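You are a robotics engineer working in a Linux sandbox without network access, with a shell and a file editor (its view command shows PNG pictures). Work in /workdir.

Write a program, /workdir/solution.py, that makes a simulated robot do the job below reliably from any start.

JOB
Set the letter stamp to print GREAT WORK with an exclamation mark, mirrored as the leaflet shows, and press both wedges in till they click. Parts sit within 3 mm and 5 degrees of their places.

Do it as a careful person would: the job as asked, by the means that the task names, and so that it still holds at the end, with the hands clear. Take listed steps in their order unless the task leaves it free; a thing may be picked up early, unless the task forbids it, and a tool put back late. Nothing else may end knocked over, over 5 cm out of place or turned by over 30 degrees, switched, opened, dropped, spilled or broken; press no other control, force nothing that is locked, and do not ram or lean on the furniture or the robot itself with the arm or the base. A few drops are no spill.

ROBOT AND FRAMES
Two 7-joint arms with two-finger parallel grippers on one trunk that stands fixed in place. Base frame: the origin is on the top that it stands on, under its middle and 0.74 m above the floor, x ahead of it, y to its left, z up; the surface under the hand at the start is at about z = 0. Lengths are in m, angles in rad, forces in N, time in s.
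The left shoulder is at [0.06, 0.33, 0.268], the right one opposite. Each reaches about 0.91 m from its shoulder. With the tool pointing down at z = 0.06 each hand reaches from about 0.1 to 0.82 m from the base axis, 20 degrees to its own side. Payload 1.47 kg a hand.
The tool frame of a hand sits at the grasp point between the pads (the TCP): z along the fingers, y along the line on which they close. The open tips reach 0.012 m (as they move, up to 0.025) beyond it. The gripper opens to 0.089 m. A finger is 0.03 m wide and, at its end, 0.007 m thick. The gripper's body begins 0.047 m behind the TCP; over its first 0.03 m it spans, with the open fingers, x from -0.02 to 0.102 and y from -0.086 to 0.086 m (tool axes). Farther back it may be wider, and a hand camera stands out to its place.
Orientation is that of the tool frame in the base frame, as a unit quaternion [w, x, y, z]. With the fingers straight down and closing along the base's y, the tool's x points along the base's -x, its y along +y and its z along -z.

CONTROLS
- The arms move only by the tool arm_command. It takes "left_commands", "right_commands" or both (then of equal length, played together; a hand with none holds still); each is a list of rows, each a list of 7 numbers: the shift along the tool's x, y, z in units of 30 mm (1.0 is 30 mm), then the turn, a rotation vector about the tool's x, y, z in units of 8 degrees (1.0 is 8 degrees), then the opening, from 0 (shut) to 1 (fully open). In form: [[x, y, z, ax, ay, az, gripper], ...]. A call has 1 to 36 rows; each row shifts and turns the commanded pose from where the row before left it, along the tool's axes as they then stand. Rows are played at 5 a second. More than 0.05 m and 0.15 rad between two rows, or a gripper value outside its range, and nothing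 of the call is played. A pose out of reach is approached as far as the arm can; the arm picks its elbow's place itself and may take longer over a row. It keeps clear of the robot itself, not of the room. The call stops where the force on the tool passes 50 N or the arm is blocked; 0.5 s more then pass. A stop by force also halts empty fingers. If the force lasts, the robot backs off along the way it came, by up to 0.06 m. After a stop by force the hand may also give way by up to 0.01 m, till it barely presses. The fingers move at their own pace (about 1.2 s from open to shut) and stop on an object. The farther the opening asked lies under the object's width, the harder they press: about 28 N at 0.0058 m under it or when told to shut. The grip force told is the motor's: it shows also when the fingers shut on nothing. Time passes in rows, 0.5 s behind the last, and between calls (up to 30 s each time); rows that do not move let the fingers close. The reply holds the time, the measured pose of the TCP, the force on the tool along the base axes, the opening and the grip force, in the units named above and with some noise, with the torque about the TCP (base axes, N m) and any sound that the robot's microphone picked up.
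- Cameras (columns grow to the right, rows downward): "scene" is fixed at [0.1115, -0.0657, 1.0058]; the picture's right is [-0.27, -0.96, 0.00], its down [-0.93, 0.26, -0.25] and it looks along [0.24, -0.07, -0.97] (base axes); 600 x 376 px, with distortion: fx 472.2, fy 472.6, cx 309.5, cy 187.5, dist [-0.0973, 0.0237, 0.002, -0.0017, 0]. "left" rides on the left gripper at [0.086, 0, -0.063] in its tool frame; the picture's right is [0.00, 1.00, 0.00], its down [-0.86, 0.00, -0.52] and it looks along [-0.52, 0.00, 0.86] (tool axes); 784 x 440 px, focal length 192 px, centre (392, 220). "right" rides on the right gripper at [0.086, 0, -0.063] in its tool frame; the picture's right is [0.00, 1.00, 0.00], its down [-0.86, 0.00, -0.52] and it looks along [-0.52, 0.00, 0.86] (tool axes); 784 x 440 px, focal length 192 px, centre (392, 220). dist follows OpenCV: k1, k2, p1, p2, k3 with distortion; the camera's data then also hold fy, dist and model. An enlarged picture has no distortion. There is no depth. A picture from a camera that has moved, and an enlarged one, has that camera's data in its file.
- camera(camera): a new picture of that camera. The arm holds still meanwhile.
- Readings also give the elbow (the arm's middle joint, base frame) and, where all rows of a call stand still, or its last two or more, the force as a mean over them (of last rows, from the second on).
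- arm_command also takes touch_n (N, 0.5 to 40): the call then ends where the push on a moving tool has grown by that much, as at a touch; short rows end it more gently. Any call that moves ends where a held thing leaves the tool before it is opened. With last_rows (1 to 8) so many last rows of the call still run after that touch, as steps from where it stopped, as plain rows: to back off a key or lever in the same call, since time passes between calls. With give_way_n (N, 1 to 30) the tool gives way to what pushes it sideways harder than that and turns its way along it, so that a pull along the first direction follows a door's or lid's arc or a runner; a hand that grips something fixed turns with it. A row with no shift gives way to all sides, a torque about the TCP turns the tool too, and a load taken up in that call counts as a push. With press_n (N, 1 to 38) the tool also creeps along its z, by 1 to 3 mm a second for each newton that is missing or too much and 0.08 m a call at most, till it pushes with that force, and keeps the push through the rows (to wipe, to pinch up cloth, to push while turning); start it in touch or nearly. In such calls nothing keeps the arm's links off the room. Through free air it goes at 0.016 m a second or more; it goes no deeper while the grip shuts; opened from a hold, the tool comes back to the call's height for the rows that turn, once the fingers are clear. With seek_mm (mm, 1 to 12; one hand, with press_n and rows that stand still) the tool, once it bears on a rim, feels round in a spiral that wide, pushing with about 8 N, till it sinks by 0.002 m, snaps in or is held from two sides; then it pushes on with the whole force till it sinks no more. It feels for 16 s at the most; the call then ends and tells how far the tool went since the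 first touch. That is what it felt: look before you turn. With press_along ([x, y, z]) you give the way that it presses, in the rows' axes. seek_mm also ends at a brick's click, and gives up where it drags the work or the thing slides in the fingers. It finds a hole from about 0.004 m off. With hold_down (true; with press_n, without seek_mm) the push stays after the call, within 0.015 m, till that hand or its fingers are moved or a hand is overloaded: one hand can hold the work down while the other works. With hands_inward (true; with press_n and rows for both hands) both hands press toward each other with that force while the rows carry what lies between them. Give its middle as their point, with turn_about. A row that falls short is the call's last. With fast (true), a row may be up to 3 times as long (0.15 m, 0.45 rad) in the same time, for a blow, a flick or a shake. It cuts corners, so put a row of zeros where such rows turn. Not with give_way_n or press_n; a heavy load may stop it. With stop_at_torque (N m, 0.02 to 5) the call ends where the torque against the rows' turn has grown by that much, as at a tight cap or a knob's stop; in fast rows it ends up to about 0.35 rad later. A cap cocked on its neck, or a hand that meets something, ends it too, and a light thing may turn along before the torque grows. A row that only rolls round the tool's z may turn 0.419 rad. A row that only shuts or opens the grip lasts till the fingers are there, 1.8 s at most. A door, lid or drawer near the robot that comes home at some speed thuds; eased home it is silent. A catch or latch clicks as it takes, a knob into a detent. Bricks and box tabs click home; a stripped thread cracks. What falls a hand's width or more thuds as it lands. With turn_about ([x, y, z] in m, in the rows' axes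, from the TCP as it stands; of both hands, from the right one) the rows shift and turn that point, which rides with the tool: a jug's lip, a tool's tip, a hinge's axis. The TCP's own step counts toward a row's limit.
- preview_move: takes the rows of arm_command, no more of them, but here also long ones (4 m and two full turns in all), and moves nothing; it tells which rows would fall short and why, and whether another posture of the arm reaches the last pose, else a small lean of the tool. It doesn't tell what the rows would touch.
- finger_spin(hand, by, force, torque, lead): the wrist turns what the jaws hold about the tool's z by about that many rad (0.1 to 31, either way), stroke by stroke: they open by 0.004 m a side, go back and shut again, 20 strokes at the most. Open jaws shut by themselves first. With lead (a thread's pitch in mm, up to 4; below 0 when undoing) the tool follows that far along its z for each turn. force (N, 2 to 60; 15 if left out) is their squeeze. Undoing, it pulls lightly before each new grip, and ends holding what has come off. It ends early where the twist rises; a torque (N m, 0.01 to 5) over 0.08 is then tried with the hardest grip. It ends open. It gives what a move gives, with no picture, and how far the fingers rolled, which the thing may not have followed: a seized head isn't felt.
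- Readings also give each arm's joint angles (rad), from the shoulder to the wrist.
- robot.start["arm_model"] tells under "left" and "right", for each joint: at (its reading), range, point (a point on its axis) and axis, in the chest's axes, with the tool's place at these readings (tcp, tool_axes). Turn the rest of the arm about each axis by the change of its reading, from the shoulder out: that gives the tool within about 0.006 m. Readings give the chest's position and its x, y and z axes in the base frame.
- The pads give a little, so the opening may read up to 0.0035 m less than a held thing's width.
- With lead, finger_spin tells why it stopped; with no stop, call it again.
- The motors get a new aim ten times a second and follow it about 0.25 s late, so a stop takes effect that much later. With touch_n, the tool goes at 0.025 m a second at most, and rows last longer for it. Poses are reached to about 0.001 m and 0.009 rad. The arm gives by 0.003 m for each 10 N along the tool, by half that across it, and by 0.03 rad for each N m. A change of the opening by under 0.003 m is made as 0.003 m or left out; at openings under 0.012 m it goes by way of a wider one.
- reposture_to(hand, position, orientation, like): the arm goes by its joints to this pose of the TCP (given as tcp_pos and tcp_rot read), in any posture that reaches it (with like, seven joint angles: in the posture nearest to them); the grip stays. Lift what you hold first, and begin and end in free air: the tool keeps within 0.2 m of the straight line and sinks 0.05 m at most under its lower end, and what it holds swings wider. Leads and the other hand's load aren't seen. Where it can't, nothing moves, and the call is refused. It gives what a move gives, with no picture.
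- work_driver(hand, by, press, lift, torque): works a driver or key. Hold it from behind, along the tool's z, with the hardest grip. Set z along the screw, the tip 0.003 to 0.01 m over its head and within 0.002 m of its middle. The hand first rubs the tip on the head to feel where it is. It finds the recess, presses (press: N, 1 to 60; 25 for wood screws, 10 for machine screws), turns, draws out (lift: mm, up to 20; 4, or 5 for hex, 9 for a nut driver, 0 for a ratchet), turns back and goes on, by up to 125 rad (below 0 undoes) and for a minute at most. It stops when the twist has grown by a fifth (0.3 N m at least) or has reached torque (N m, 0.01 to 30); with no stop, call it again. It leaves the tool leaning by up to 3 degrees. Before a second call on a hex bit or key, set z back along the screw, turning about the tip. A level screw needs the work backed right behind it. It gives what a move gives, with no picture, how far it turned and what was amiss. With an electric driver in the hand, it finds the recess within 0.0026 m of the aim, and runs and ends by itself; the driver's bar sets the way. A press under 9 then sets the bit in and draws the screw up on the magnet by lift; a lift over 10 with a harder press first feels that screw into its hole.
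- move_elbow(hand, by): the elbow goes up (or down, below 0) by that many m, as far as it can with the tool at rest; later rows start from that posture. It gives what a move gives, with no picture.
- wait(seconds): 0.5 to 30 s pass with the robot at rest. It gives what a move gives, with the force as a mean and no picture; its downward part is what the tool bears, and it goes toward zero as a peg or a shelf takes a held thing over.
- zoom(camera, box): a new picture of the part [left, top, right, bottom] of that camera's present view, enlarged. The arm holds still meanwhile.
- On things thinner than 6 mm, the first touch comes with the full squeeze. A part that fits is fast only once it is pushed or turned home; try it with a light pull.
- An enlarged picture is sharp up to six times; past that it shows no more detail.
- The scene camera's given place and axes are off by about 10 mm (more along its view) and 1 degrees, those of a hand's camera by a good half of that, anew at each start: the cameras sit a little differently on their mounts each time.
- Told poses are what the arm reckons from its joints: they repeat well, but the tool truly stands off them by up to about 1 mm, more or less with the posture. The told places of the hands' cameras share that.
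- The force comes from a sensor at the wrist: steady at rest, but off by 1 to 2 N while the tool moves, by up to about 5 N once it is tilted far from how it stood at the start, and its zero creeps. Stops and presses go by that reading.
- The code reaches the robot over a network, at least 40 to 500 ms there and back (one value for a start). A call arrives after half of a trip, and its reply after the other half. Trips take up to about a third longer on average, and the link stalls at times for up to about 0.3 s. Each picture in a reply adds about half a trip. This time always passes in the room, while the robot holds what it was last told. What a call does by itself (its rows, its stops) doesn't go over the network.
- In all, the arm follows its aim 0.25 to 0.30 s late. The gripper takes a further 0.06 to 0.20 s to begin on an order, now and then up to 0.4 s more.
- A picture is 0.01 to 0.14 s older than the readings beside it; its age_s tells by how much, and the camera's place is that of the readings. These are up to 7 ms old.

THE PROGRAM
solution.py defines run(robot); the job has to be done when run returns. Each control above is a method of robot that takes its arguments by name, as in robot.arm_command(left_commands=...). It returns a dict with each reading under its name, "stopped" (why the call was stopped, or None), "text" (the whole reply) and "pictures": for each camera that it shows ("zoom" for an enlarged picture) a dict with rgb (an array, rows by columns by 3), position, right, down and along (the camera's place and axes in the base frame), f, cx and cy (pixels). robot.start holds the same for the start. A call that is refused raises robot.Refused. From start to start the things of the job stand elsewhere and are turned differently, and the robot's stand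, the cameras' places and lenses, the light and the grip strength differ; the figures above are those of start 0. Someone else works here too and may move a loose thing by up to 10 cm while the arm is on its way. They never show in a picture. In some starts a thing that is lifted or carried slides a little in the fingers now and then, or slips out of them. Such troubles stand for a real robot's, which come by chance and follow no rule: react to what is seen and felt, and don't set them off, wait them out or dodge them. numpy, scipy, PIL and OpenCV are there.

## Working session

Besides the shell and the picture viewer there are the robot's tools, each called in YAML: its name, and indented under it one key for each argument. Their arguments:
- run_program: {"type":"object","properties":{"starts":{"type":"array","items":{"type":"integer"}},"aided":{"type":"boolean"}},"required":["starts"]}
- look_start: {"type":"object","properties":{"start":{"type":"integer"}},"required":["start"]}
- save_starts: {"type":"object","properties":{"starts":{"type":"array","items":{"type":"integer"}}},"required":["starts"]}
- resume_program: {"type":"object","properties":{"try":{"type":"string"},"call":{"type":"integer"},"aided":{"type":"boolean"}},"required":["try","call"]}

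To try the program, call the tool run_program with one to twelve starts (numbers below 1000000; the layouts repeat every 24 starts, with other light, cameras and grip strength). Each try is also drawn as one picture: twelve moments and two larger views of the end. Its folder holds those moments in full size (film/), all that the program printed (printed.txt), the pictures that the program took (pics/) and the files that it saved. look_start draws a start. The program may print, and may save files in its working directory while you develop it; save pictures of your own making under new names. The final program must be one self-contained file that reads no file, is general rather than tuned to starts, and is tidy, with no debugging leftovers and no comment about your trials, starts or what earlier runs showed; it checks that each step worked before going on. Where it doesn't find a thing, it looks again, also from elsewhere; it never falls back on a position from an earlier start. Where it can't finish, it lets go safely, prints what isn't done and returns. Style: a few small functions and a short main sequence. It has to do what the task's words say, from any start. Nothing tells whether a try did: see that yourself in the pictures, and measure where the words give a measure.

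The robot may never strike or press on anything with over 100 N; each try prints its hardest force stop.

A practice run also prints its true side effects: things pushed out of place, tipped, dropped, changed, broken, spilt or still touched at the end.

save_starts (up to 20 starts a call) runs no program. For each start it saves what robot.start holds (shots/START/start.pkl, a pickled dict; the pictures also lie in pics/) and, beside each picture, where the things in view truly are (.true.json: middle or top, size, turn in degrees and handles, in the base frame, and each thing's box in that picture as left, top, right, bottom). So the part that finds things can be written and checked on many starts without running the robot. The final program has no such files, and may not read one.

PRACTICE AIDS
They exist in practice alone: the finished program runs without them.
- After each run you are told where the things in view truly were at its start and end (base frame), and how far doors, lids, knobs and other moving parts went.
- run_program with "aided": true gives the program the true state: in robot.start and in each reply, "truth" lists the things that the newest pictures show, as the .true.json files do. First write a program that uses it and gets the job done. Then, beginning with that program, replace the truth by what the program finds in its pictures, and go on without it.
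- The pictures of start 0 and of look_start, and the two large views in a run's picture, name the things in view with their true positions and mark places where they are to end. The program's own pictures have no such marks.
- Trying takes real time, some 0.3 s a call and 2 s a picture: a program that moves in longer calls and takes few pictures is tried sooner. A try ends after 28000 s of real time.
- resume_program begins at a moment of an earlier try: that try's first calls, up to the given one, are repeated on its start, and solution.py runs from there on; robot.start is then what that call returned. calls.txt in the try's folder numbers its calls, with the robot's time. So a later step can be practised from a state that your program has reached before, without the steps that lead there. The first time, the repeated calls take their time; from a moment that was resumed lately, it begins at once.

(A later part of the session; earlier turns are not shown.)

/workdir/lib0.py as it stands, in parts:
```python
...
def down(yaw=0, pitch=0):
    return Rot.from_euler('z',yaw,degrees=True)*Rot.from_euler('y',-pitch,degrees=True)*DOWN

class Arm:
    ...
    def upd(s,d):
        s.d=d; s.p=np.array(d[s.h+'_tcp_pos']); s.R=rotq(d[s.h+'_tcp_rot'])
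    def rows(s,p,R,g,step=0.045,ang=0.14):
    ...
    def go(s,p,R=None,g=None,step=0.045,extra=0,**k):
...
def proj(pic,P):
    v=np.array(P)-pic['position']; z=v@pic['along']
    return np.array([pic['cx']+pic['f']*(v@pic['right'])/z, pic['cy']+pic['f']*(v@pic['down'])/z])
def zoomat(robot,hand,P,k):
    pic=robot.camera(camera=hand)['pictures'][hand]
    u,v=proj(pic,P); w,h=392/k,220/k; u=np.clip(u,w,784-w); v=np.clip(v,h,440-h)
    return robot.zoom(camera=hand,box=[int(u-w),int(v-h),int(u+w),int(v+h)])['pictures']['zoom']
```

View /workdir/v/a.png

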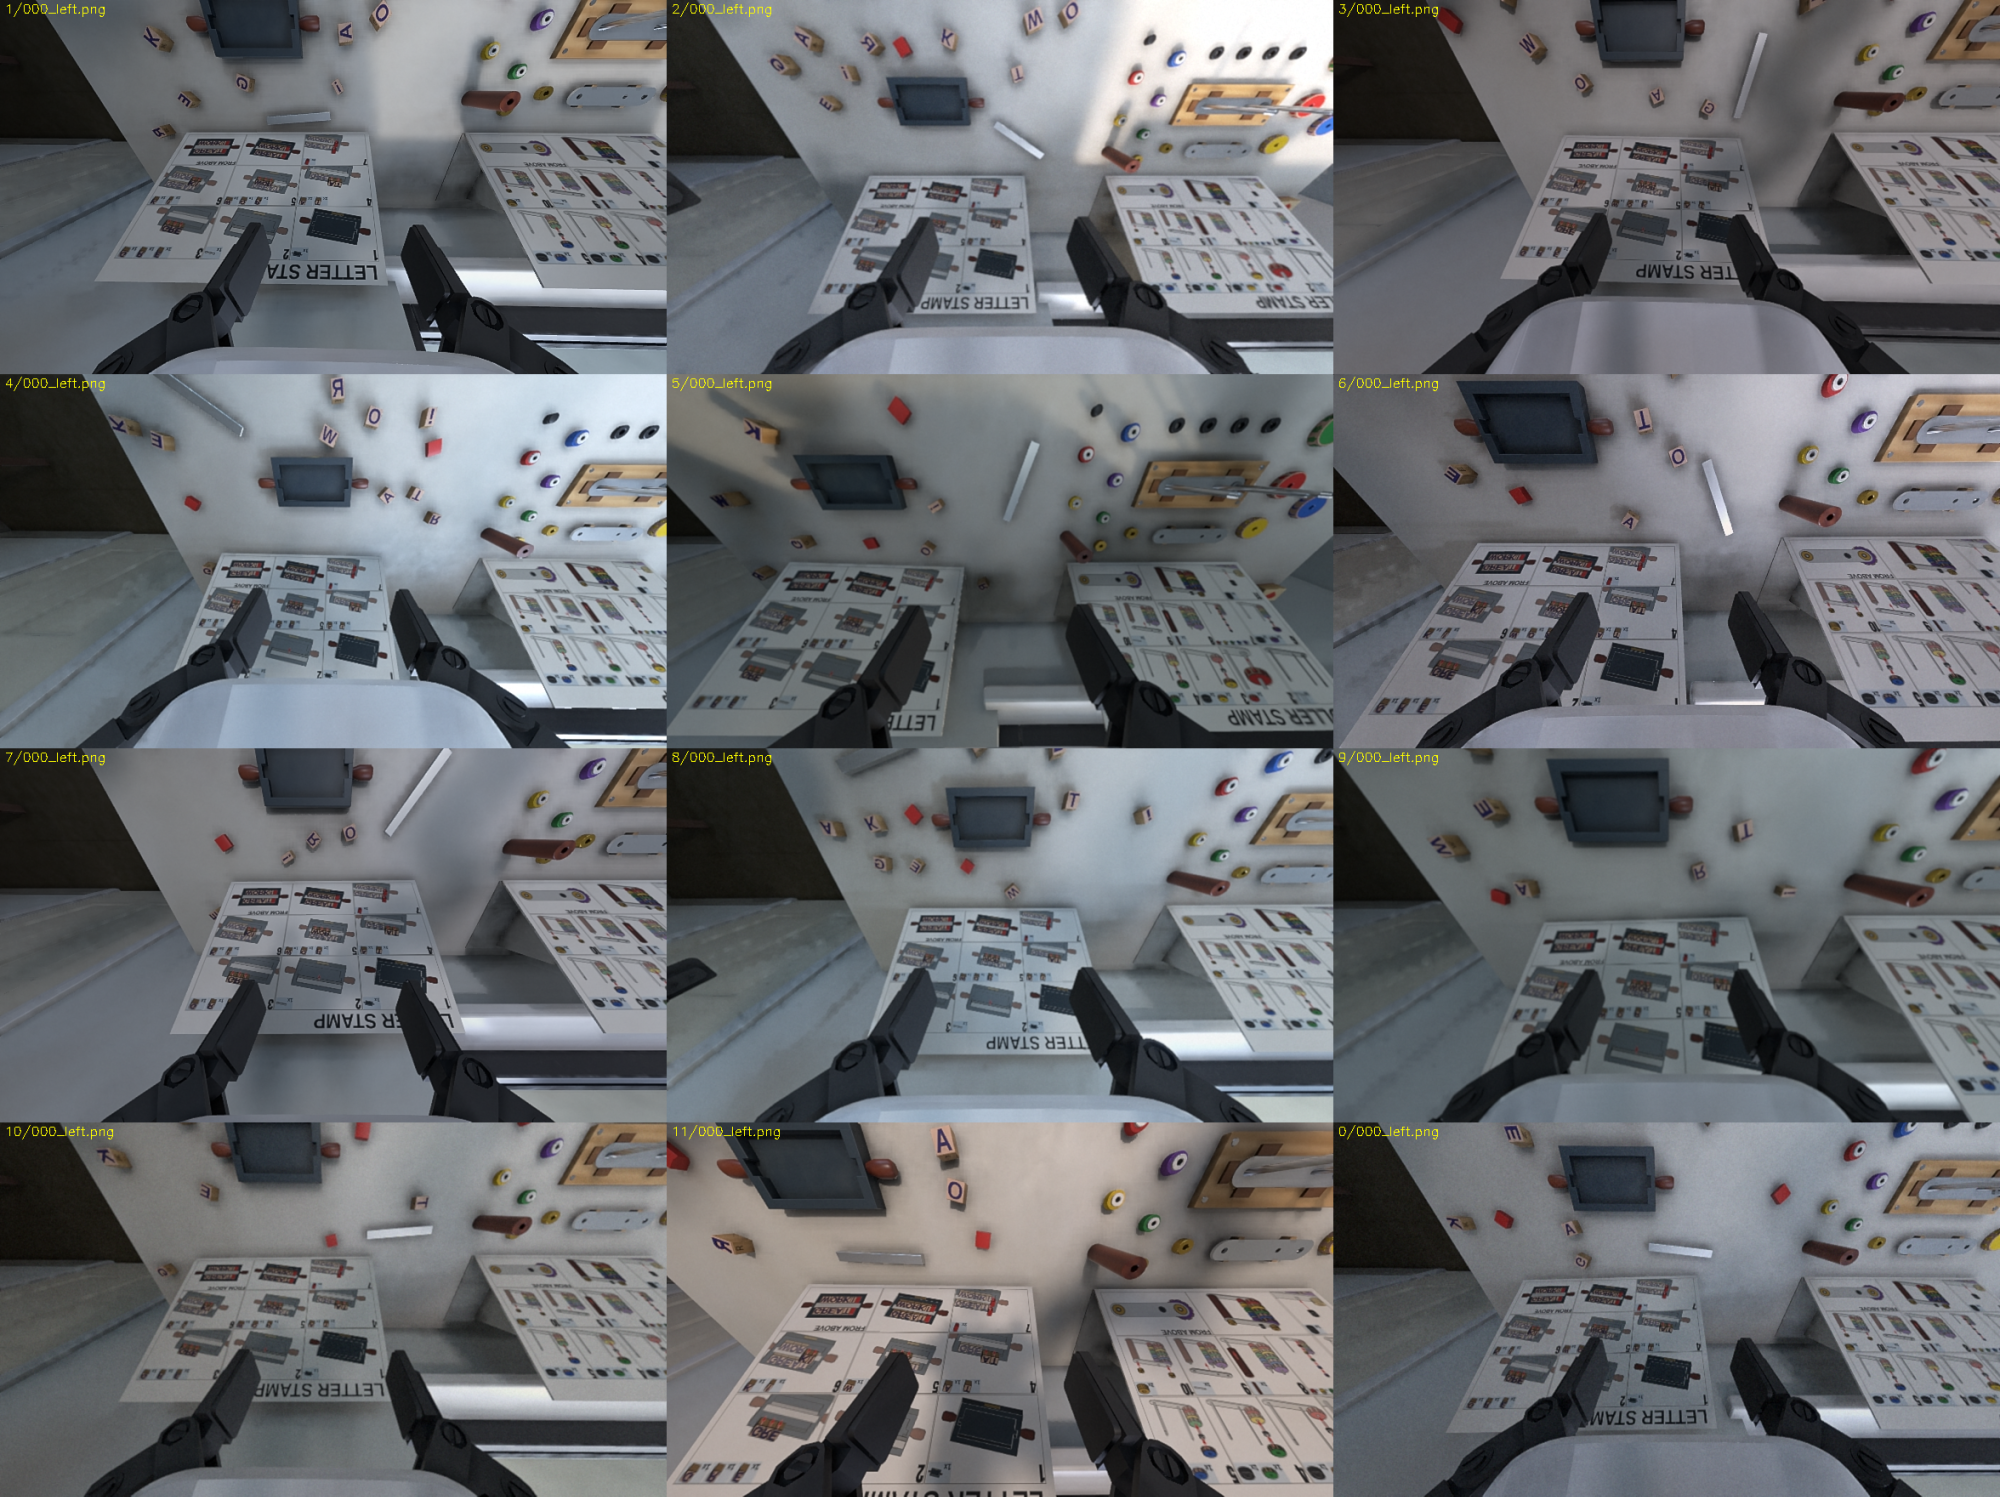

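```bash
cd /workdir; python3 -c "import matplotlib" ; python3 -c "import torch"; python3 -c "import numba"; which gcc; cat > truth.py <<'E'
import json,pickle,numpy as np
def things(s):
    T={}
    for c in ('scene','left','right'):
        for t in json.load(open(f'/workdir/shots/{s}/pics/000_{c}.true.json'))['things']: T[(t['name'],tuple(t['centre']))]=t
    return list(T.values())
E
python3 - <<'E'
import sys; sys.path.insert(0,'/workdir')
from truth import *
import cv2
ims=[]
for s in range(12):
    im=np.full((480,660,3),255,np.uint8)
    P=lambda x,y:(int(300-y*600),int(440-x*600))
    d=pickle.load(open(f'/workdir/shots/{s}/start.pkl','rb'))
    for y in (0.33,-0.33):
        cv2.circle(im,P(0.06,y),int(0.063*600),(0,0,0),1); cv2.circle(im,P(0.06,y),int(0.22*600),(200,200,0),1); cv2.circle(im,P(0.06,y),int(0.70*600),(200,200,0),1)
    cv2.circle(im,P(0,0),25,(0,0,0),1)
    for t in things(s):
        c=t['centre'];a=np.radians(t['yaw']);sx,sy=t['size'][:2]
        if 'wedge' in t['name']: sx=0.024
        pts=[P(c[0]+np.cos(a)*u*sx/2-np.sin(a)*v*sy/2,c[1]+np.sin(a)*u*sx/2+np.cos(a)*v*sy/2) for u,v in((1,1),(1,-1),(-1,-1),(-1,1))]
        cv2.polylines(im,[np.array(pts)],True,(0,0,255) if 'wedge' in t['name'] else (255,0,0),1)
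        if 'block' in t['name']: cv2.putText(im,t['name'].split()[1][0].upper(),P(c[0]+.015,c[1]-.015),0,.4,(0,0,0))
    cv2.putText(im,str(s),(10,20),0,.7,(0,0,0)); ims.append(im)
    p=d['pictures']
    print(s,[(round(p[h]['f'],1),p[h]['rgb'].shape,np.round(p[h]['position']-np.array(d[h+'_tcp_pos']),4).tolist(),np.round(p[h]['along'],3).tolist(),sorted(set(p[h])-{'rgb','position','right','down','along','f','cx','cy','age_s'})) for h in('left','right')], d['chest position'])
cv2.imwrite('/workdir/v/a.png',np.vstack([np.hstack(ims[i:i+3]) for i in range(0,12,3)]))
E
```

```text
0 [(192.4, (440, 784, 3), [-0.0864, -0.0003, 0.063], [0.517, -0.001, -0.856], []), (192.4, (440, 784, 3), [-0.0858, 0.0005, 0.0626], [0.516, -0.001, -0.857], [])] [-0.0, 0.0, 0.2681]
1 [(192.4, (440, 784, 3), [-0.0863, -0.0005, 0.0631], [0.517, -0.0, -0.856], []), (192.4, (440, 784, 3), [-0.0861, 0.0005, 0.0624], [0.516, -0.0, -0.856], [])] [-0.0, 0.0001, 0.2679]
2 [(192.4, (440, 784, 3), [-0.0855, 0.0007, 0.0629], [0.518, 0.002, -0.856], []), (192.4, (440, 784, 3), [-0.0865, -0.0007, 0.0622], [0.518, 0.002, -0.855], [])] [0.0001, -0.0001, 0.2681]
3 [(192.4, (440, 784, 3), [-0.0858, 0.0004, 0.0614], [0.516, 0.0, -0.856], []), (192.4, (440, 784, 3), [-0.0858, -0.0002, 0.0624], [0.516, 0.001, -0.856], [])] [0.0, 0.0, 0.2683]
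4 [(192.4, (440, 784, 3), [-0.0869, 0.0001, 0.0629], [0.518, -0.001, -0.855], []), (192.4, (440, 784, 3), [-0.0859, 0.0003, 0.0624], [0.518, -0.002, -0.855], [])] [0.0, -0.0, 0.2681]
5 [(192.4, (440, 784, 3), [-0.086, 0.0007, 0.0632], [0.517, -0.0, -0.856], []), (192.4, (440, 784, 3), [-0.0859, -0.0006, 0.0625], [0.517, 0.001, -0.856], [])] [-0.0001, 0.0001, 0.268]
6 [(192.4, (440, 784, 3), [-0.0868, -0.0003, 0.063], [0.516, 0.0, -0.857], []), (192.4, (440, 784, 3), [-0.086, 0.0001, 0.0624], [0.517, 0.0, -0.856], [])] [-0.0001, -0.0002, 0.268]
7 [(192.4, (440, 784, 3), [-0.0866, -0.0008, 0.0628], [0.517, -0.002, -0.856], []), (192.4, (440, 784, 3), [-0.0861, 0.0006, 0.0625], [0.518, -0.002, -0.856], [])] [-0.0001, -0.0001, 0.268]
8 [(192.4, (440, 784, 3), [-0.0868, 0.0006, 0.0632], [0.518, -0.002, -0.856], []), (192.4, (440, 784, 3), [-0.0861, -0.0005, 0.0624], [0.518, -0.001, -0.856], [])] [-0.0001, 0.0001, 0.2681]
9 [(192.4, (440, 784, 3), [-0.0858, 0.0001, 0.0628], [0.518, -0.002, -0.855], []), (192.4, (440, 784, 3), [-0.0863, 0.0, 0.0627], [0.515, 0.001, -0.857], [])] [-0.0002, -0.0, 0.268]
10 [(192.4, (440, 784, 3), [-0.0868, 0.0002, 0.0631], [0.517, -0.001, -0.856], []), (192.4, (440, 784, 3), [-0.0859, 0.0002, 0.0623], [0.519, -0.003, -0.855], [])] [0.0, 0.0001, 0.2681]
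11 [(192.4, (440, 784, 3), [-0.0867, -0.0009, 0.0632], [0.516, 0.002, -0.856], []), (192.4, (440, 784, 3), [-0.0859, 0.0002, 0.0624], [0.517, 0.003, -0.856], [])] [-0.0, -0.0001, 0.2682]Traceback (most recent call last):
  File "<string>", line 1, in <module>
    import matplotlib
ModuleNotFoundError: No module named 'matplotlib'
Traceback (most recent call last):
  File "<string>", line 1, in <module>
    import torch
ModuleNotFoundError: No module named 'torch'
Traceback (most recent call last):
  File "<string>", line 1, in <module>
    import numba
ModuleNotFoundError: No module named 'numba'
which: no gcc in (/usr/local/sbin:/usr/local/bin:/usr/sbin:/usr/bin:/sbin:/bin)
```

View /workdir/v/a.png

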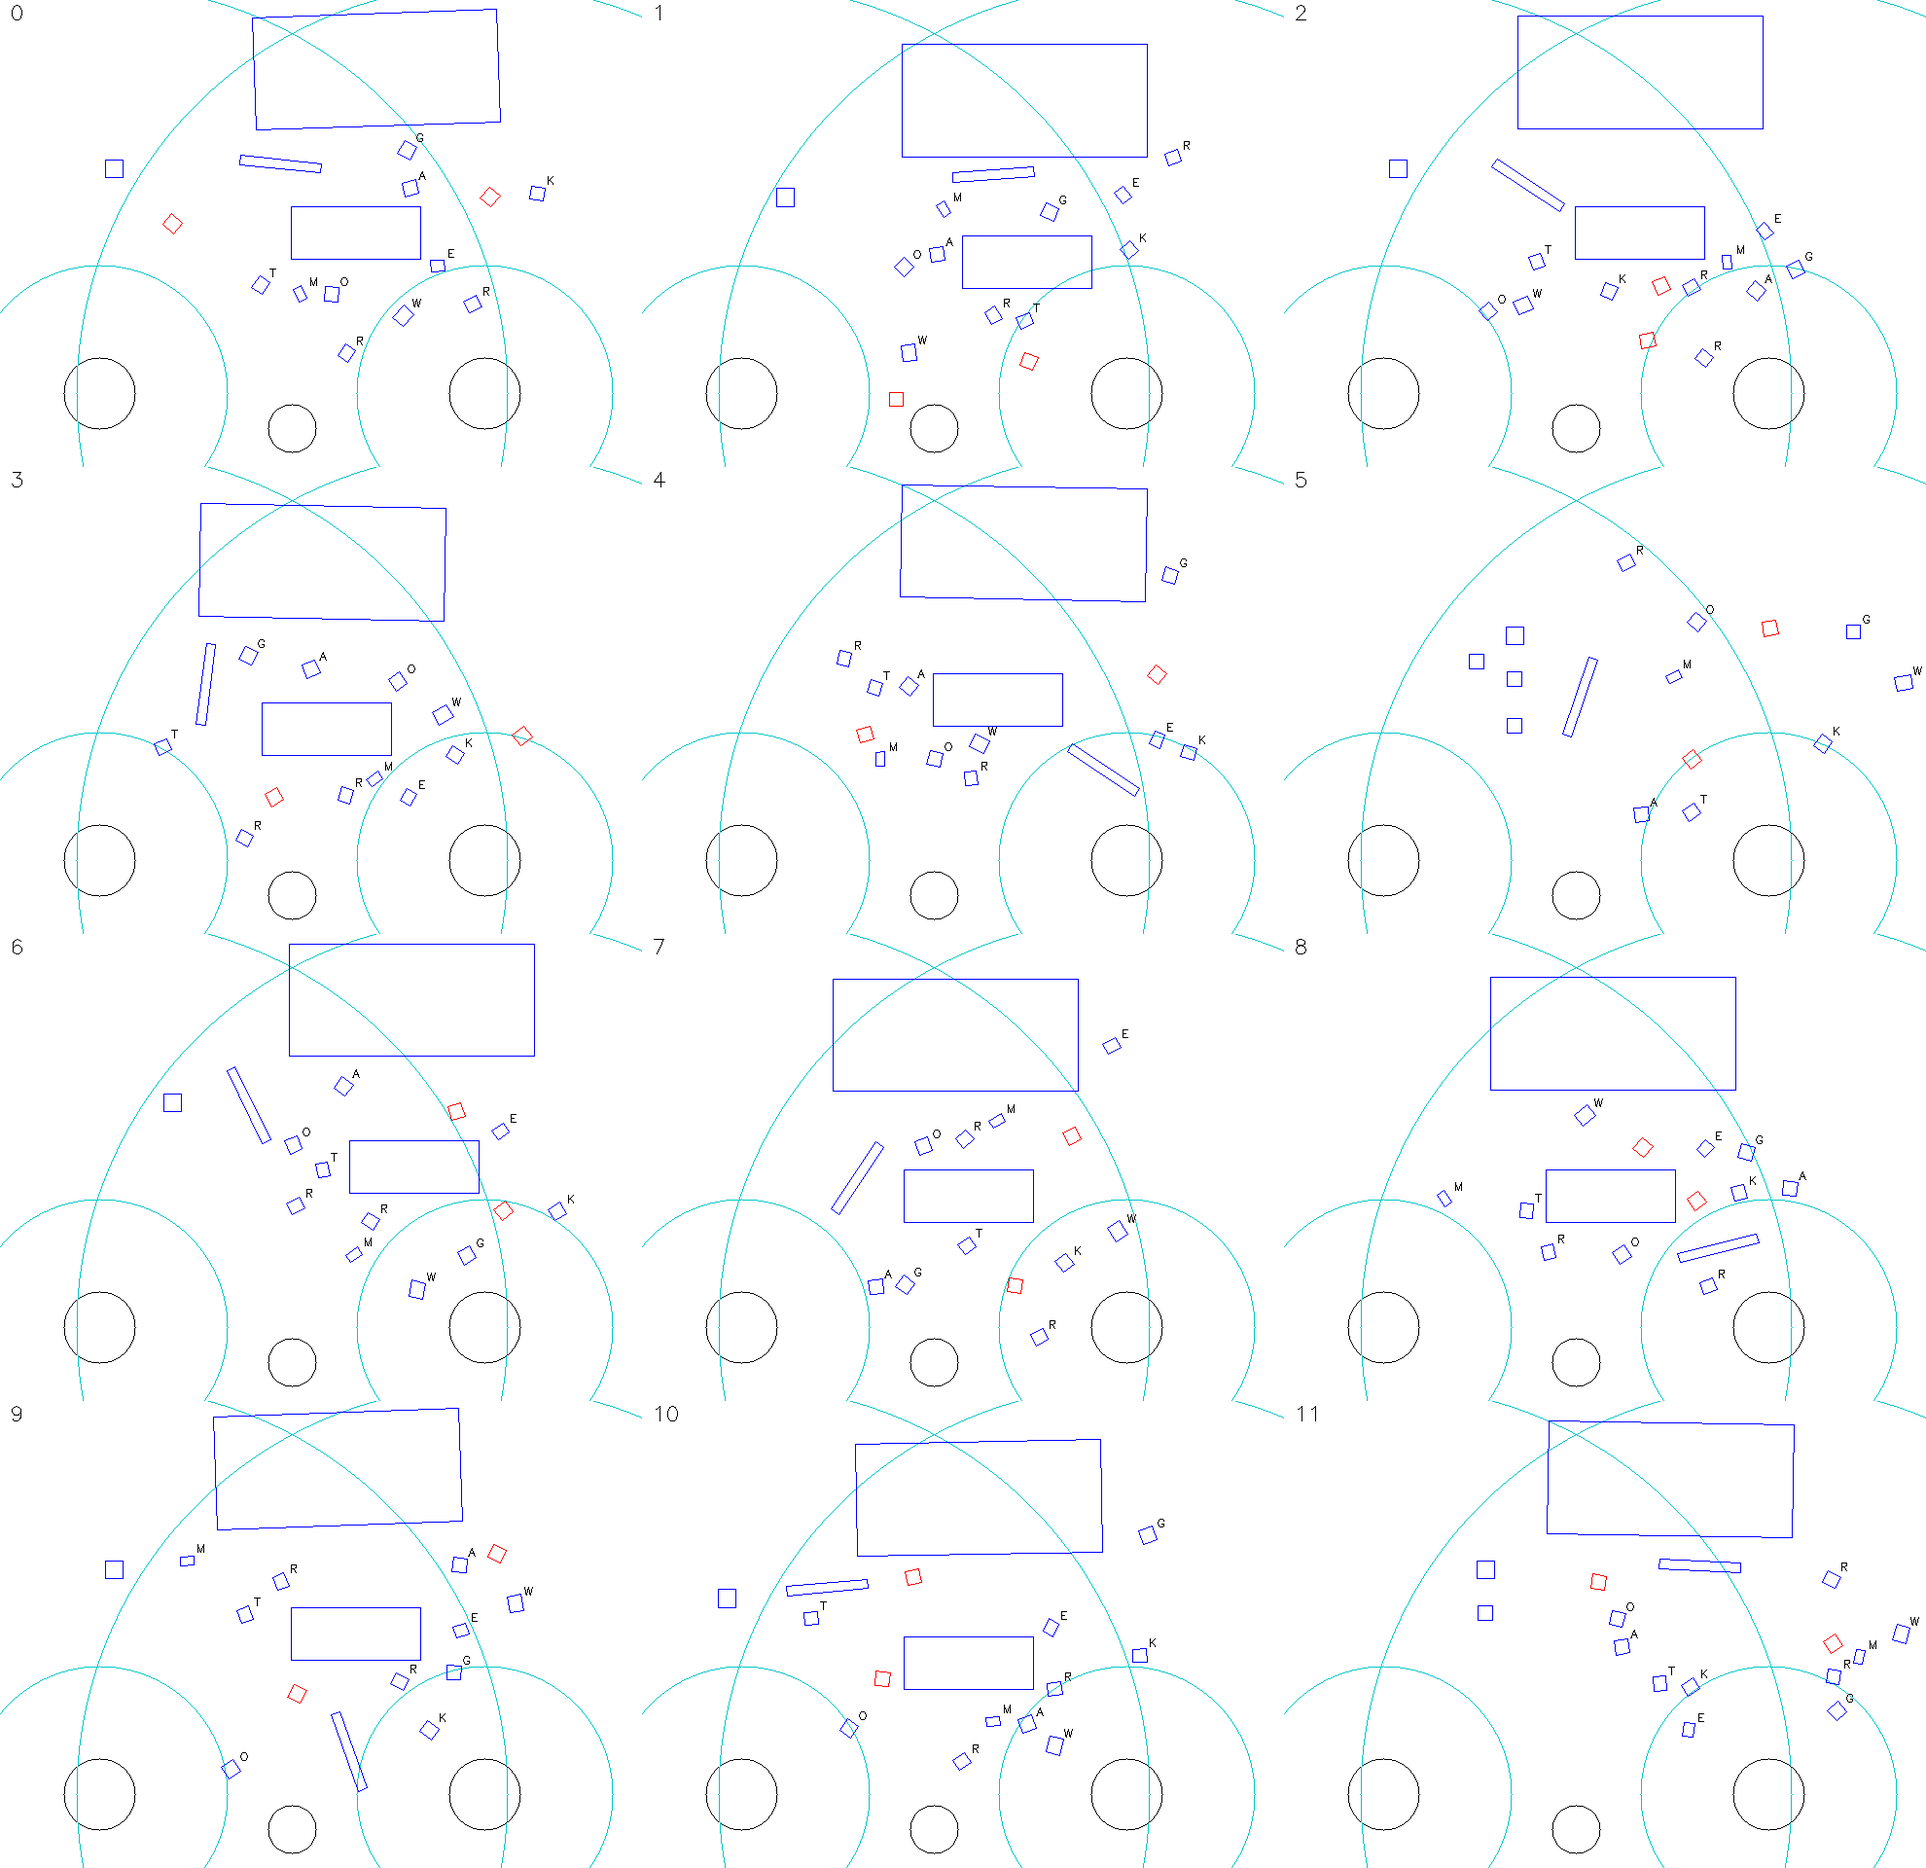

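```bash
cd /workdir; cat > kin.py <<'E'
import numpy as np
from scipy.spatial.transform import Rotation as Rot
def skew(a): return np.array([[0,-a[2],a[1]],[a[2],0,-a[0]],[-a[1],a[0],0]])
class Chain:
    def __init__(s, start, hand):
        m=start['arm_model'][hand]; o=np.array(start['chest position'])
        s.q0=np.array(m['at']); s.lo,s.hi=np.array(m['range']).T
        s.pt=np.array(m['point'])+o; s.ax=np.array(m['axis']); s.ax/=np.linalg.norm(s.ax,axis=1)[:,None]
        s.tcp=np.array(m['tcp'])+o; s.R0=Rot.from_matrix(np.array(m['tool_axes']).T).as_matrix()
        s.K=np.array([skew(a) for a in s.ax]); s.K2=s.K@s.K
    def fk(s,q):
        q=np.atleast_2d(q); n=len(q); R=np.tile(np.eye(3),(n,1,1)); t=np.zeros((n,3)); P=[];A=[]
        for i in range(7):
            P.append(R@s.pt[i]+t); A.append(R@s.ax[i]); d=(q[:,i]-s.q0[i])[:,None,None]
            R=R@(np.eye(3)+np.sin(d)*s.K[i]+(1-np.cos(d))*s.K2[i]); t=P[-1]-R@s.pt[i]
        return R@s.tcp+t, R@s.R0, np.stack(P,1), np.stack(A,1)
    def ik(s,p,R,q,it=60,margin=0.05):
        q=np.atleast_2d(q).copy()
        for _ in range(it):
            x,M,P,A=s.fk(q)
            e=np.concatenate([p-x,0.3*Rot.from_matrix(R@M.transpose(0,2,1)).as_rotvec()],1)
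            J=np.concatenate([np.cross(A,x[:,None]-P),0.3*A],2).transpose(0,2,1)
            dq=(J.transpose(0,2,1)@np.linalg.solve(J@J.transpose(0,2,1)+1e-4*np.eye(6),e[...,None]))[...,0]
            q=np.clip(q+dq/np.maximum(1,np.abs(dq).max(1,keepdims=True)/0.4),s.lo+margin,s.hi-margin)
        return q,np.linalg.norm(e,axis=1)<5e-4
E
python3 - <<'E'
import sys; sys.path.insert(0,'/workdir')
from kin import *; from lib0 import *
d=pickle.load(open('/workdir/shots/0/start.pkl','rb'))
np.set_printoptions(precision=3,suppress=True,linewidth=150)
for h in ('left','right'):
    C=Chain(d,h); x,M,P,A=C.fk(np.zeros(7)); print(h,x,M[0]); print(np.hstack([P[0],A[0]]))
C=Chain(d,'right')
print(C.fk([-0.246, -0.689, 0.784, 3.014, 0.684, 0.792, 3.025])[:2])
rng=np.random.default_rng(0)
for r in (0.12,0.15,0.18,0.21,0.24,0.3,0.6,0.7,0.74):
    q,ok=C.ik(np.array([0.06+r,-0.33,0.04]),down(150).as_matrix(),rng.uniform(C.lo,C.hi,(200,7)))
    q=q[ok]; 
    if len(q)==0: print(r,'none'); continue
    el=C.fk(q)[2][:,3]; m=np.minimum(q-C.lo,C.hi-q).min(1)
    o=np.argsort(-(el[:,2]+0.2*np.minimum(m,.5)))[:3]
    print(r,len(q)); print(np.hstack([q[o],el[o]]))
E
```

```text
left [[-0.041  0.33   1.15 ]] [[-1.  0. -0.]
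 [-0. -1. -0.]
 [-0. -0.  1.]]
[[ 0.06   0.33   0.268  0.     0.    -1.   ]
 [ 0.06   0.33   0.268 -0.     1.     0.   ]
 [ 0.06   0.33   0.561  0.     0.    -1.   ]
 [ 0.112  0.33   0.561 -0.     1.     0.   ]
 [ 0.035  0.33   0.904  0.    -0.    -1.   ]
 [ 0.035  0.33   0.904 -0.     1.     0.   ]
 [-0.041  0.33   1.001  0.     0.    -1.   ]]
right [[-0.041 -0.33   1.15 ]] [[-1. -0. -0.]
 [ 0. -1.  0.]
 [-0.  0.  1.]]
[[ 0.06  -0.33   0.268  0.     0.     1.   ]
 [ 0.06  -0.33   0.268 -0.     1.     0.   ]
 [ 0.06  -0.33   0.561 -0.    -0.     1.   ]
 [ 0.113 -0.33   0.561  0.     1.     0.   ]
 [ 0.035 -0.33   0.904 -0.     0.     1.   ]
 [ 0.035 -0.33   0.904  0.     1.    -0.   ]
 [-0.041 -0.33   1.001 -0.     0.     1.   ]]
(array([[ 0.278, -0.25 ,  0.07 ]]), array([[[-1.   , -0.002, -0.009],
        [-0.002,  1.   , -0.003],
        [ 0.009, -0.003, -1.   ]]]))
0.12 11
[[ 0.789 -0.317 -0.57   2.974  2.759 -0.467 -2.031  0.045 -0.385  0.56 ]
 [ 0.834 -0.329 -0.6    2.978  2.73  -0.473 -1.987  0.046 -0.39   0.559]
 [ 2.711  0.258 -2.823  2.954 -2.953 -0.441 -2.911  0.043 -0.304  0.564]]
0.15 35
[[-2.329  0.191  2.462  2.86   2.862 -0.447 -2.223  0.073 -0.364  0.564]
 [-1.86   0.366  2.146  2.912  2.501 -0.525 -1.727  0.08  -0.417  0.552]
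 [ 1.359 -0.428 -1.039  2.931  2.407 -0.563 -1.604  0.084 -0.435  0.546]]
0.18 30
[[-1.664  0.288  1.892  2.796  2.559 -0.512 -1.855  0.103 -0.402  0.554]
 [-1.809  0.167  1.952  2.764  2.79  -0.465 -2.154  0.1   -0.37   0.56 ]
 [ 1.582  0.416 -1.873  2.833 -2.365 -0.582  2.661  0.109 -0.225  0.542]]
0.21 75
[[-1.372  0.264  1.567  2.685  2.59  -0.522 -1.933  0.127 -0.395  0.551]
 [-1.388  0.34   1.622  2.707  2.463 -0.559 -1.781  0.129 -0.414  0.545]
 [ 1.802 -0.201 -1.646  2.669  2.71  -0.497 -2.079  0.125 -0.379  0.554]]
0.24 82
[[ 1.897 -0.521 -1.621  2.64   2.242 -0.687 -1.578  0.157 -0.453  0.521]
 [ 1.262  0.633 -1.565  2.664 -2.127 -0.77   2.507  0.163 -0.181  0.504]
 [ 1.873 -0.713 -1.556  2.678  2.058 -0.834 -1.394  0.167 -0.497  0.49 ]]
0.3 91
[[ 0.053 -0.142 -0.057  2.852 -0.02   0.431  0.537  0.071 -0.332  0.566]
 [ 0.081 -0.142 -0.088  2.852 -0.03   0.431  0.545  0.071 -0.334  0.566]
 [-0.109 -0.143  0.118  2.852  0.04   0.431  0.496  0.071 -0.325  0.566]]
0.6 64
[[-0.119  0.671  0.142  1.663 -0.121  0.816  0.599  0.282 -0.349  0.465]
 [ 0.136  0.673 -0.163  1.662  0.139  0.818  0.437  0.282 -0.308  0.465]
 [ 0.146  0.674 -0.174  1.662  0.149  0.819  0.431  0.282 -0.306  0.465]]
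0.7 66
[[-0.001  1.064  0.002  0.952 -0.001  1.125  0.524  0.342 -0.33   0.364]
 [-0.007  1.064  0.013  0.952 -0.012  1.125  0.529  0.342 -0.331  0.364]
 [ 0.056  1.067 -0.11   0.951  0.107  1.128  0.48   0.342 -0.32   0.364]]
0.74 none
```

```bash
cd /workdir; cat lib0.py kin.py > solution.py; cat >> solution.py <<'E'

np.set_printoptions(precision=4,suppress=True,linewidth=200)
def rep(A,C,p,R,seed):
    q,ok=C.ik(np.array(p),R.as_matrix(),np.array(seed,float))
    x=R.as_quat()
    try:
        d=A.r.reposture_to(hand=A.h,position=list(p),orientation=[x[3],x[0],x[1],x[2]],like=q[0].tolist()); A.upd(d)
        print('rep',ok,q[0],'->',d[A.h+'_joint angles'],A.p,d['stopped'],d['t'], d['text'][:0])
    except A.r.Refused as e: print('refused',e,q[0],ok)
def run(robot):
    L=Arm(robot,'left'); R=Arm(robot,'right'); C=Chain(robot.start,'right')
    L.go([0.35,0.3,0.33],down(-40,0))
    rep(R,C,[0.40,-0.27,0.2],down(90),[0,0,0,2.4,0,0.8,1.5])
    for g in (1,0.6,0.35,0.27,0.16,0):
        R.go([0.33,-0.32,0.035],down(90),g=g,extra=4)
        d=R.go([0.33,-0.32,0.0],down(90),step=0.003,touch_n=2)
        print(d['text'][:200].replace('\n',' | '))
        d=robot.wait(seconds=0.5); print('  wait',d['right_tcp_pos'],d['right_contact_force'])
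        R.upd(d)
        R.go([0.33,-0.32,0.035],down(90))
    R.go([0.33,-0.32,0.1],down(90))
    R.go([0.335,-0.11,0.1],down(90))
    for i in range(3):
        d=robot.arm_command(right_commands=[[0]*6+[0]]); R.upd(d); print('zero',R.p,np.degrees((down(90).inv()*R.R).as_rotvec()),d['t'])
    for s in [0.0003]*6+[-0.0003]*6+[0.001]*3+[-0.001]*3:
        d=robot.arm_command(right_commands=[[0,s/0.03,0,0,0,0,0]]); R.upd(d); print('step',s,R.p,np.degrees((down(90).inv()*R.R).as_rotvec()),d['t'])
    for i in range(4):
        R.go([0.335,-0.11,0.1],down(90))
    R.go([0.335,-0.11,0.06],down(90))
    d=R.go([0.335,-0.11,0.02],down(90),step=0.003,touch_n=2)
    R.go([0.335,-0.11,0.12],down(90))
    R.go([0.335,-0.11,0.12],down(180))
    R.go([0.335,-0.11,0.12],down(270))
    R.go([0.45,-0.4,0.12],down(270))
    R.go([0.3,-0.33,0.12],down(270))
    R.go([0.26,-0.33,0.1],down(200))
    R.go([0.21,-0.31,0.1],down(200))
    R.go([0.35,-0.2,0.2],down(200))
    rep(R,C,[0.23,-0.31,0.15],down(200),[0,0,0,2.8,2.9,-0.5,-1.5])
    R.go([0.21,-0.31,0.07],down(200))
    robot.camera(camera='scene')
    print(robot.preview_move(right_commands=[[0,0,-3,0,0,0,0],[0,0,0,0,0,20,0],[5,0,0,0,0,0,0]]))
    R.go([0.21,-0.31,0.12],down(200))
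    R.go([0.335,-0.11,0.12],down(270))
    R.go([0.335,-0.11,0.07],down(270))
E
```

```text
(no output)
```

run_program:
  starts: [0]

```text
start 0: the program ran to its end; ended at 104 s after 70 calls; force stops 1, the hardest at 50 N; side effects: none; picture: runs/005_start0/film.png
truly, at the start (base frame, m): line bar middle [0.452, 0.019, 0.007], turned 84.0 degrees; letter g block middle [0.476, -0.198, 0.014], turned -30.0 degrees; letter r block middle [0.128, -0.094, 0.014], turned -123.0 degrees; letter e block middle [0.278, -0.25, 0.014], turned -177.0 degrees; letter a block middle [0.411, -0.203, 0.014], turned 104.0 degrees; letter t block middle [0.245, 0.053, 0.014], turned -126.0 degrees; letter w block middle [0.192, -0.191, 0.014], turned -43.0 degrees; letter o block middle [0.229, -0.068, 0.014], turned -94.0 degrees; letter r block middle [0.212, -0.31, 0.014], turned 27.0 degrees; letter k block middle [0.402, -0.421, 0.014], turned 172.0 degrees; exclamation mark block middle [0.23, -0.014, 0.014], turned -63.0 degrees; locking wedge middle [0.35, 0.204, 0.007], turned 139.0 degrees; locking wedge middle [0.396, -0.34, 0.007], turned -130.0 degrees; letter stamp leaflet middle [0.614, -0.145, 0.133], turned -88.0 degrees; letter frame middle [0.335, -0.11, 0.012], turned -90.0 degrees; wooden grip middle [0.445, 0.305, 0.048], turned -90.0 degrees
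truly, at the end (base frame, m): line bar middle [0.452, 0.019, 0.007], turned 84.0 degrees; letter g block middle [0.476, -0.198, 0.014], turned -30.0 degrees; letter r block middle [0.128, -0.094, 0.014], turned -123.0 degrees; letter e block middle [0.278, -0.25, 0.014], turned -177.0 degrees; letter a block middle [0.411, -0.203, 0.014], turned 104.0 degrees; letter t block middle [0.245, 0.053, 0.014], turned -126.0 degrees; letter w block middle [0.192, -0.191, 0.014], turned -43.0 degrees; letter o block middle [0.229, -0.068, 0.014], turned -94.0 degrees; letter r block middle [0.212, -0.31, 0.014], turned 27.0 degrees; letter k block middle [0.402, -0.421, 0.014], turned 172.0 degrees; exclamation mark block middle [0.23, -0.014, 0.014], turned -63.0 degrees; locking wedge middle [0.35, 0.204, 0.007], turned 139.0 degrees; locking wedge middle [0.396, -0.34, 0.007], turned -130.0 degrees; letter frame middle [0.335, -0.11, 0.012], turned -90.0 degrees; letter stamp leaflet middle [0.614, -0.145, 0.133], turned -88.0 degrees; wooden grip middle [0.445, 0.305, 0.048], turned -90.0 degrees
 stop); the commanded pose is now the measured one [-0.4, -0.4, 1.2] 0.0 [0.164, 0.033, 0.504, 2.67, -0.04, 0.445, 2.279] t 72.5
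right go [ 0.335 -0.11   0.12 ] -> [ 0.3344 -0.1096  0.1205] err 0.2 None [0.3, -0.1, 0.1] 0.0 [0.195, -0.253, 0.49, 2.615, 0.169, 0.757, 2.122] t 73.7
right go [ 0.335 -0.11   0.12 ] -> [ 0.3359 -0.1099  0.1203] err 0.32 None [0.5, 0.0, 0.1] 0.0 [0.387, -0.232, 0.29, 2.616, 0.094, 0.747, 0.6] t 76.8
right go [ 0.335 -0.11   0.12 ] -> [ 0.335  -0.1102  0.1197] err 0.16 None [0.4, 0.2, -0.1] 0.0 [0.569, -0.223, 0.106, 2.618, 0.038, 0.745, -0.927] t 79.9
right go [ 0.45 -0.4   0.12] -> [ 0.4493 -0.3995  0.1203] err 0.18 None [0.0, 0.3, 0.3] 0.0 [0.22, -0.084, -0.396, 2.466, -0.049, 0.757, -1.709] t 82.8
right go [ 0.3  -0.33  0.12] -> [ 0.2999 -0.3305  0.1193] err 0.27 None [0.0, -0.1, -0.1] 0.0 [0.187, -0.714, -0.216, 2.965, -0.19, 0.885, -1.426] t 84.4
right go [ 0.26 -0.33  0.1 ] -> [ 0.2606 -0.33    0.1012] err 0.17 None [0.3, 0.3, 0.0] 0.0 [-0.038, -0.899, 0.054, 3.114, 0.052, 0.925, -0.386] t 87.7
right go [ 0.21 -0.31  0.1 ] -> [ 0.2101 -0.3095  0.0998] err 0.62 None [-0.1, -0.1, 0.2] 0.0 [0.834, -1.752, -0.963, 3.164, -0.955, 1.73, 0.506] t 89.4
right go [ 0.35 -0.2   0.2 ] -> [ 0.3494 -0.201   0.1984] err 0.35 None [-0.1, 0.1, 0.0] 0.0 [1.695, -1.08, -1.007, 2.517, -0.843, 1.466, 0.826] t 92.0
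rep [ True] [ 0.733  -0.4583 -0.4418  2.6794  2.897  -0.8966 -3.0043] -> [0.785, -0.473, -0.476, 2.683, 2.871, -0.902, -2.964] [ 0.2302 -0.3104  0.15  ] None 97.9 
right go [ 0.21 -0.31  0.07] -> [ 0.2096 -0.31    0.0702] err 0.08 None [-0.3, 0.0, 0.1] 0.0 [1.065, -0.379, -0.709, 2.861, 2.712, -0.62, -2.74] t 99.1
{'stopped': None, 'text': "right hand would fall short: row 3 (row 3: the arm would meet the robot's body; short by 0.13 m and 0.0 rad; no clear posture reaches the last pose from here)", 'right hand would fall short': "row 3 (row 3: the arm would meet the robot's body; short by 0.13 m and 0.0 rad; no clear posture reaches the last pose from here)", 'pictures': {}}
right go [ 0.21 -0.31  0.12] -> [ 0.2097 -0.3104  0.1204] err 0.36 None [0.2, 0.0, 0.0] 0.0 [1.129, -0.609, -0.677, 2.817, 2.663, -0.88, -2.63] t 100.7
right go [ 0.335 -0.11   0.12 ] -> [ 0.3357 -0.1092  0.1184] err 0.58 None [0.4, 0.0, -0.6] 0.0 [2.744, -0.918, -1.583, 2.166, 2.136, -1.222, -3.053] t 103.2
right go [ 0.335 -0.11   0.07 ] -> [ 0.3348 -0.1103  0.0701] err 0.28 None [0.0, -0.1, 0.3] 0.0 [2.773, -0.995, -1.662, 2.239, 1.993, -1.161, -2.96] t 104.3
```

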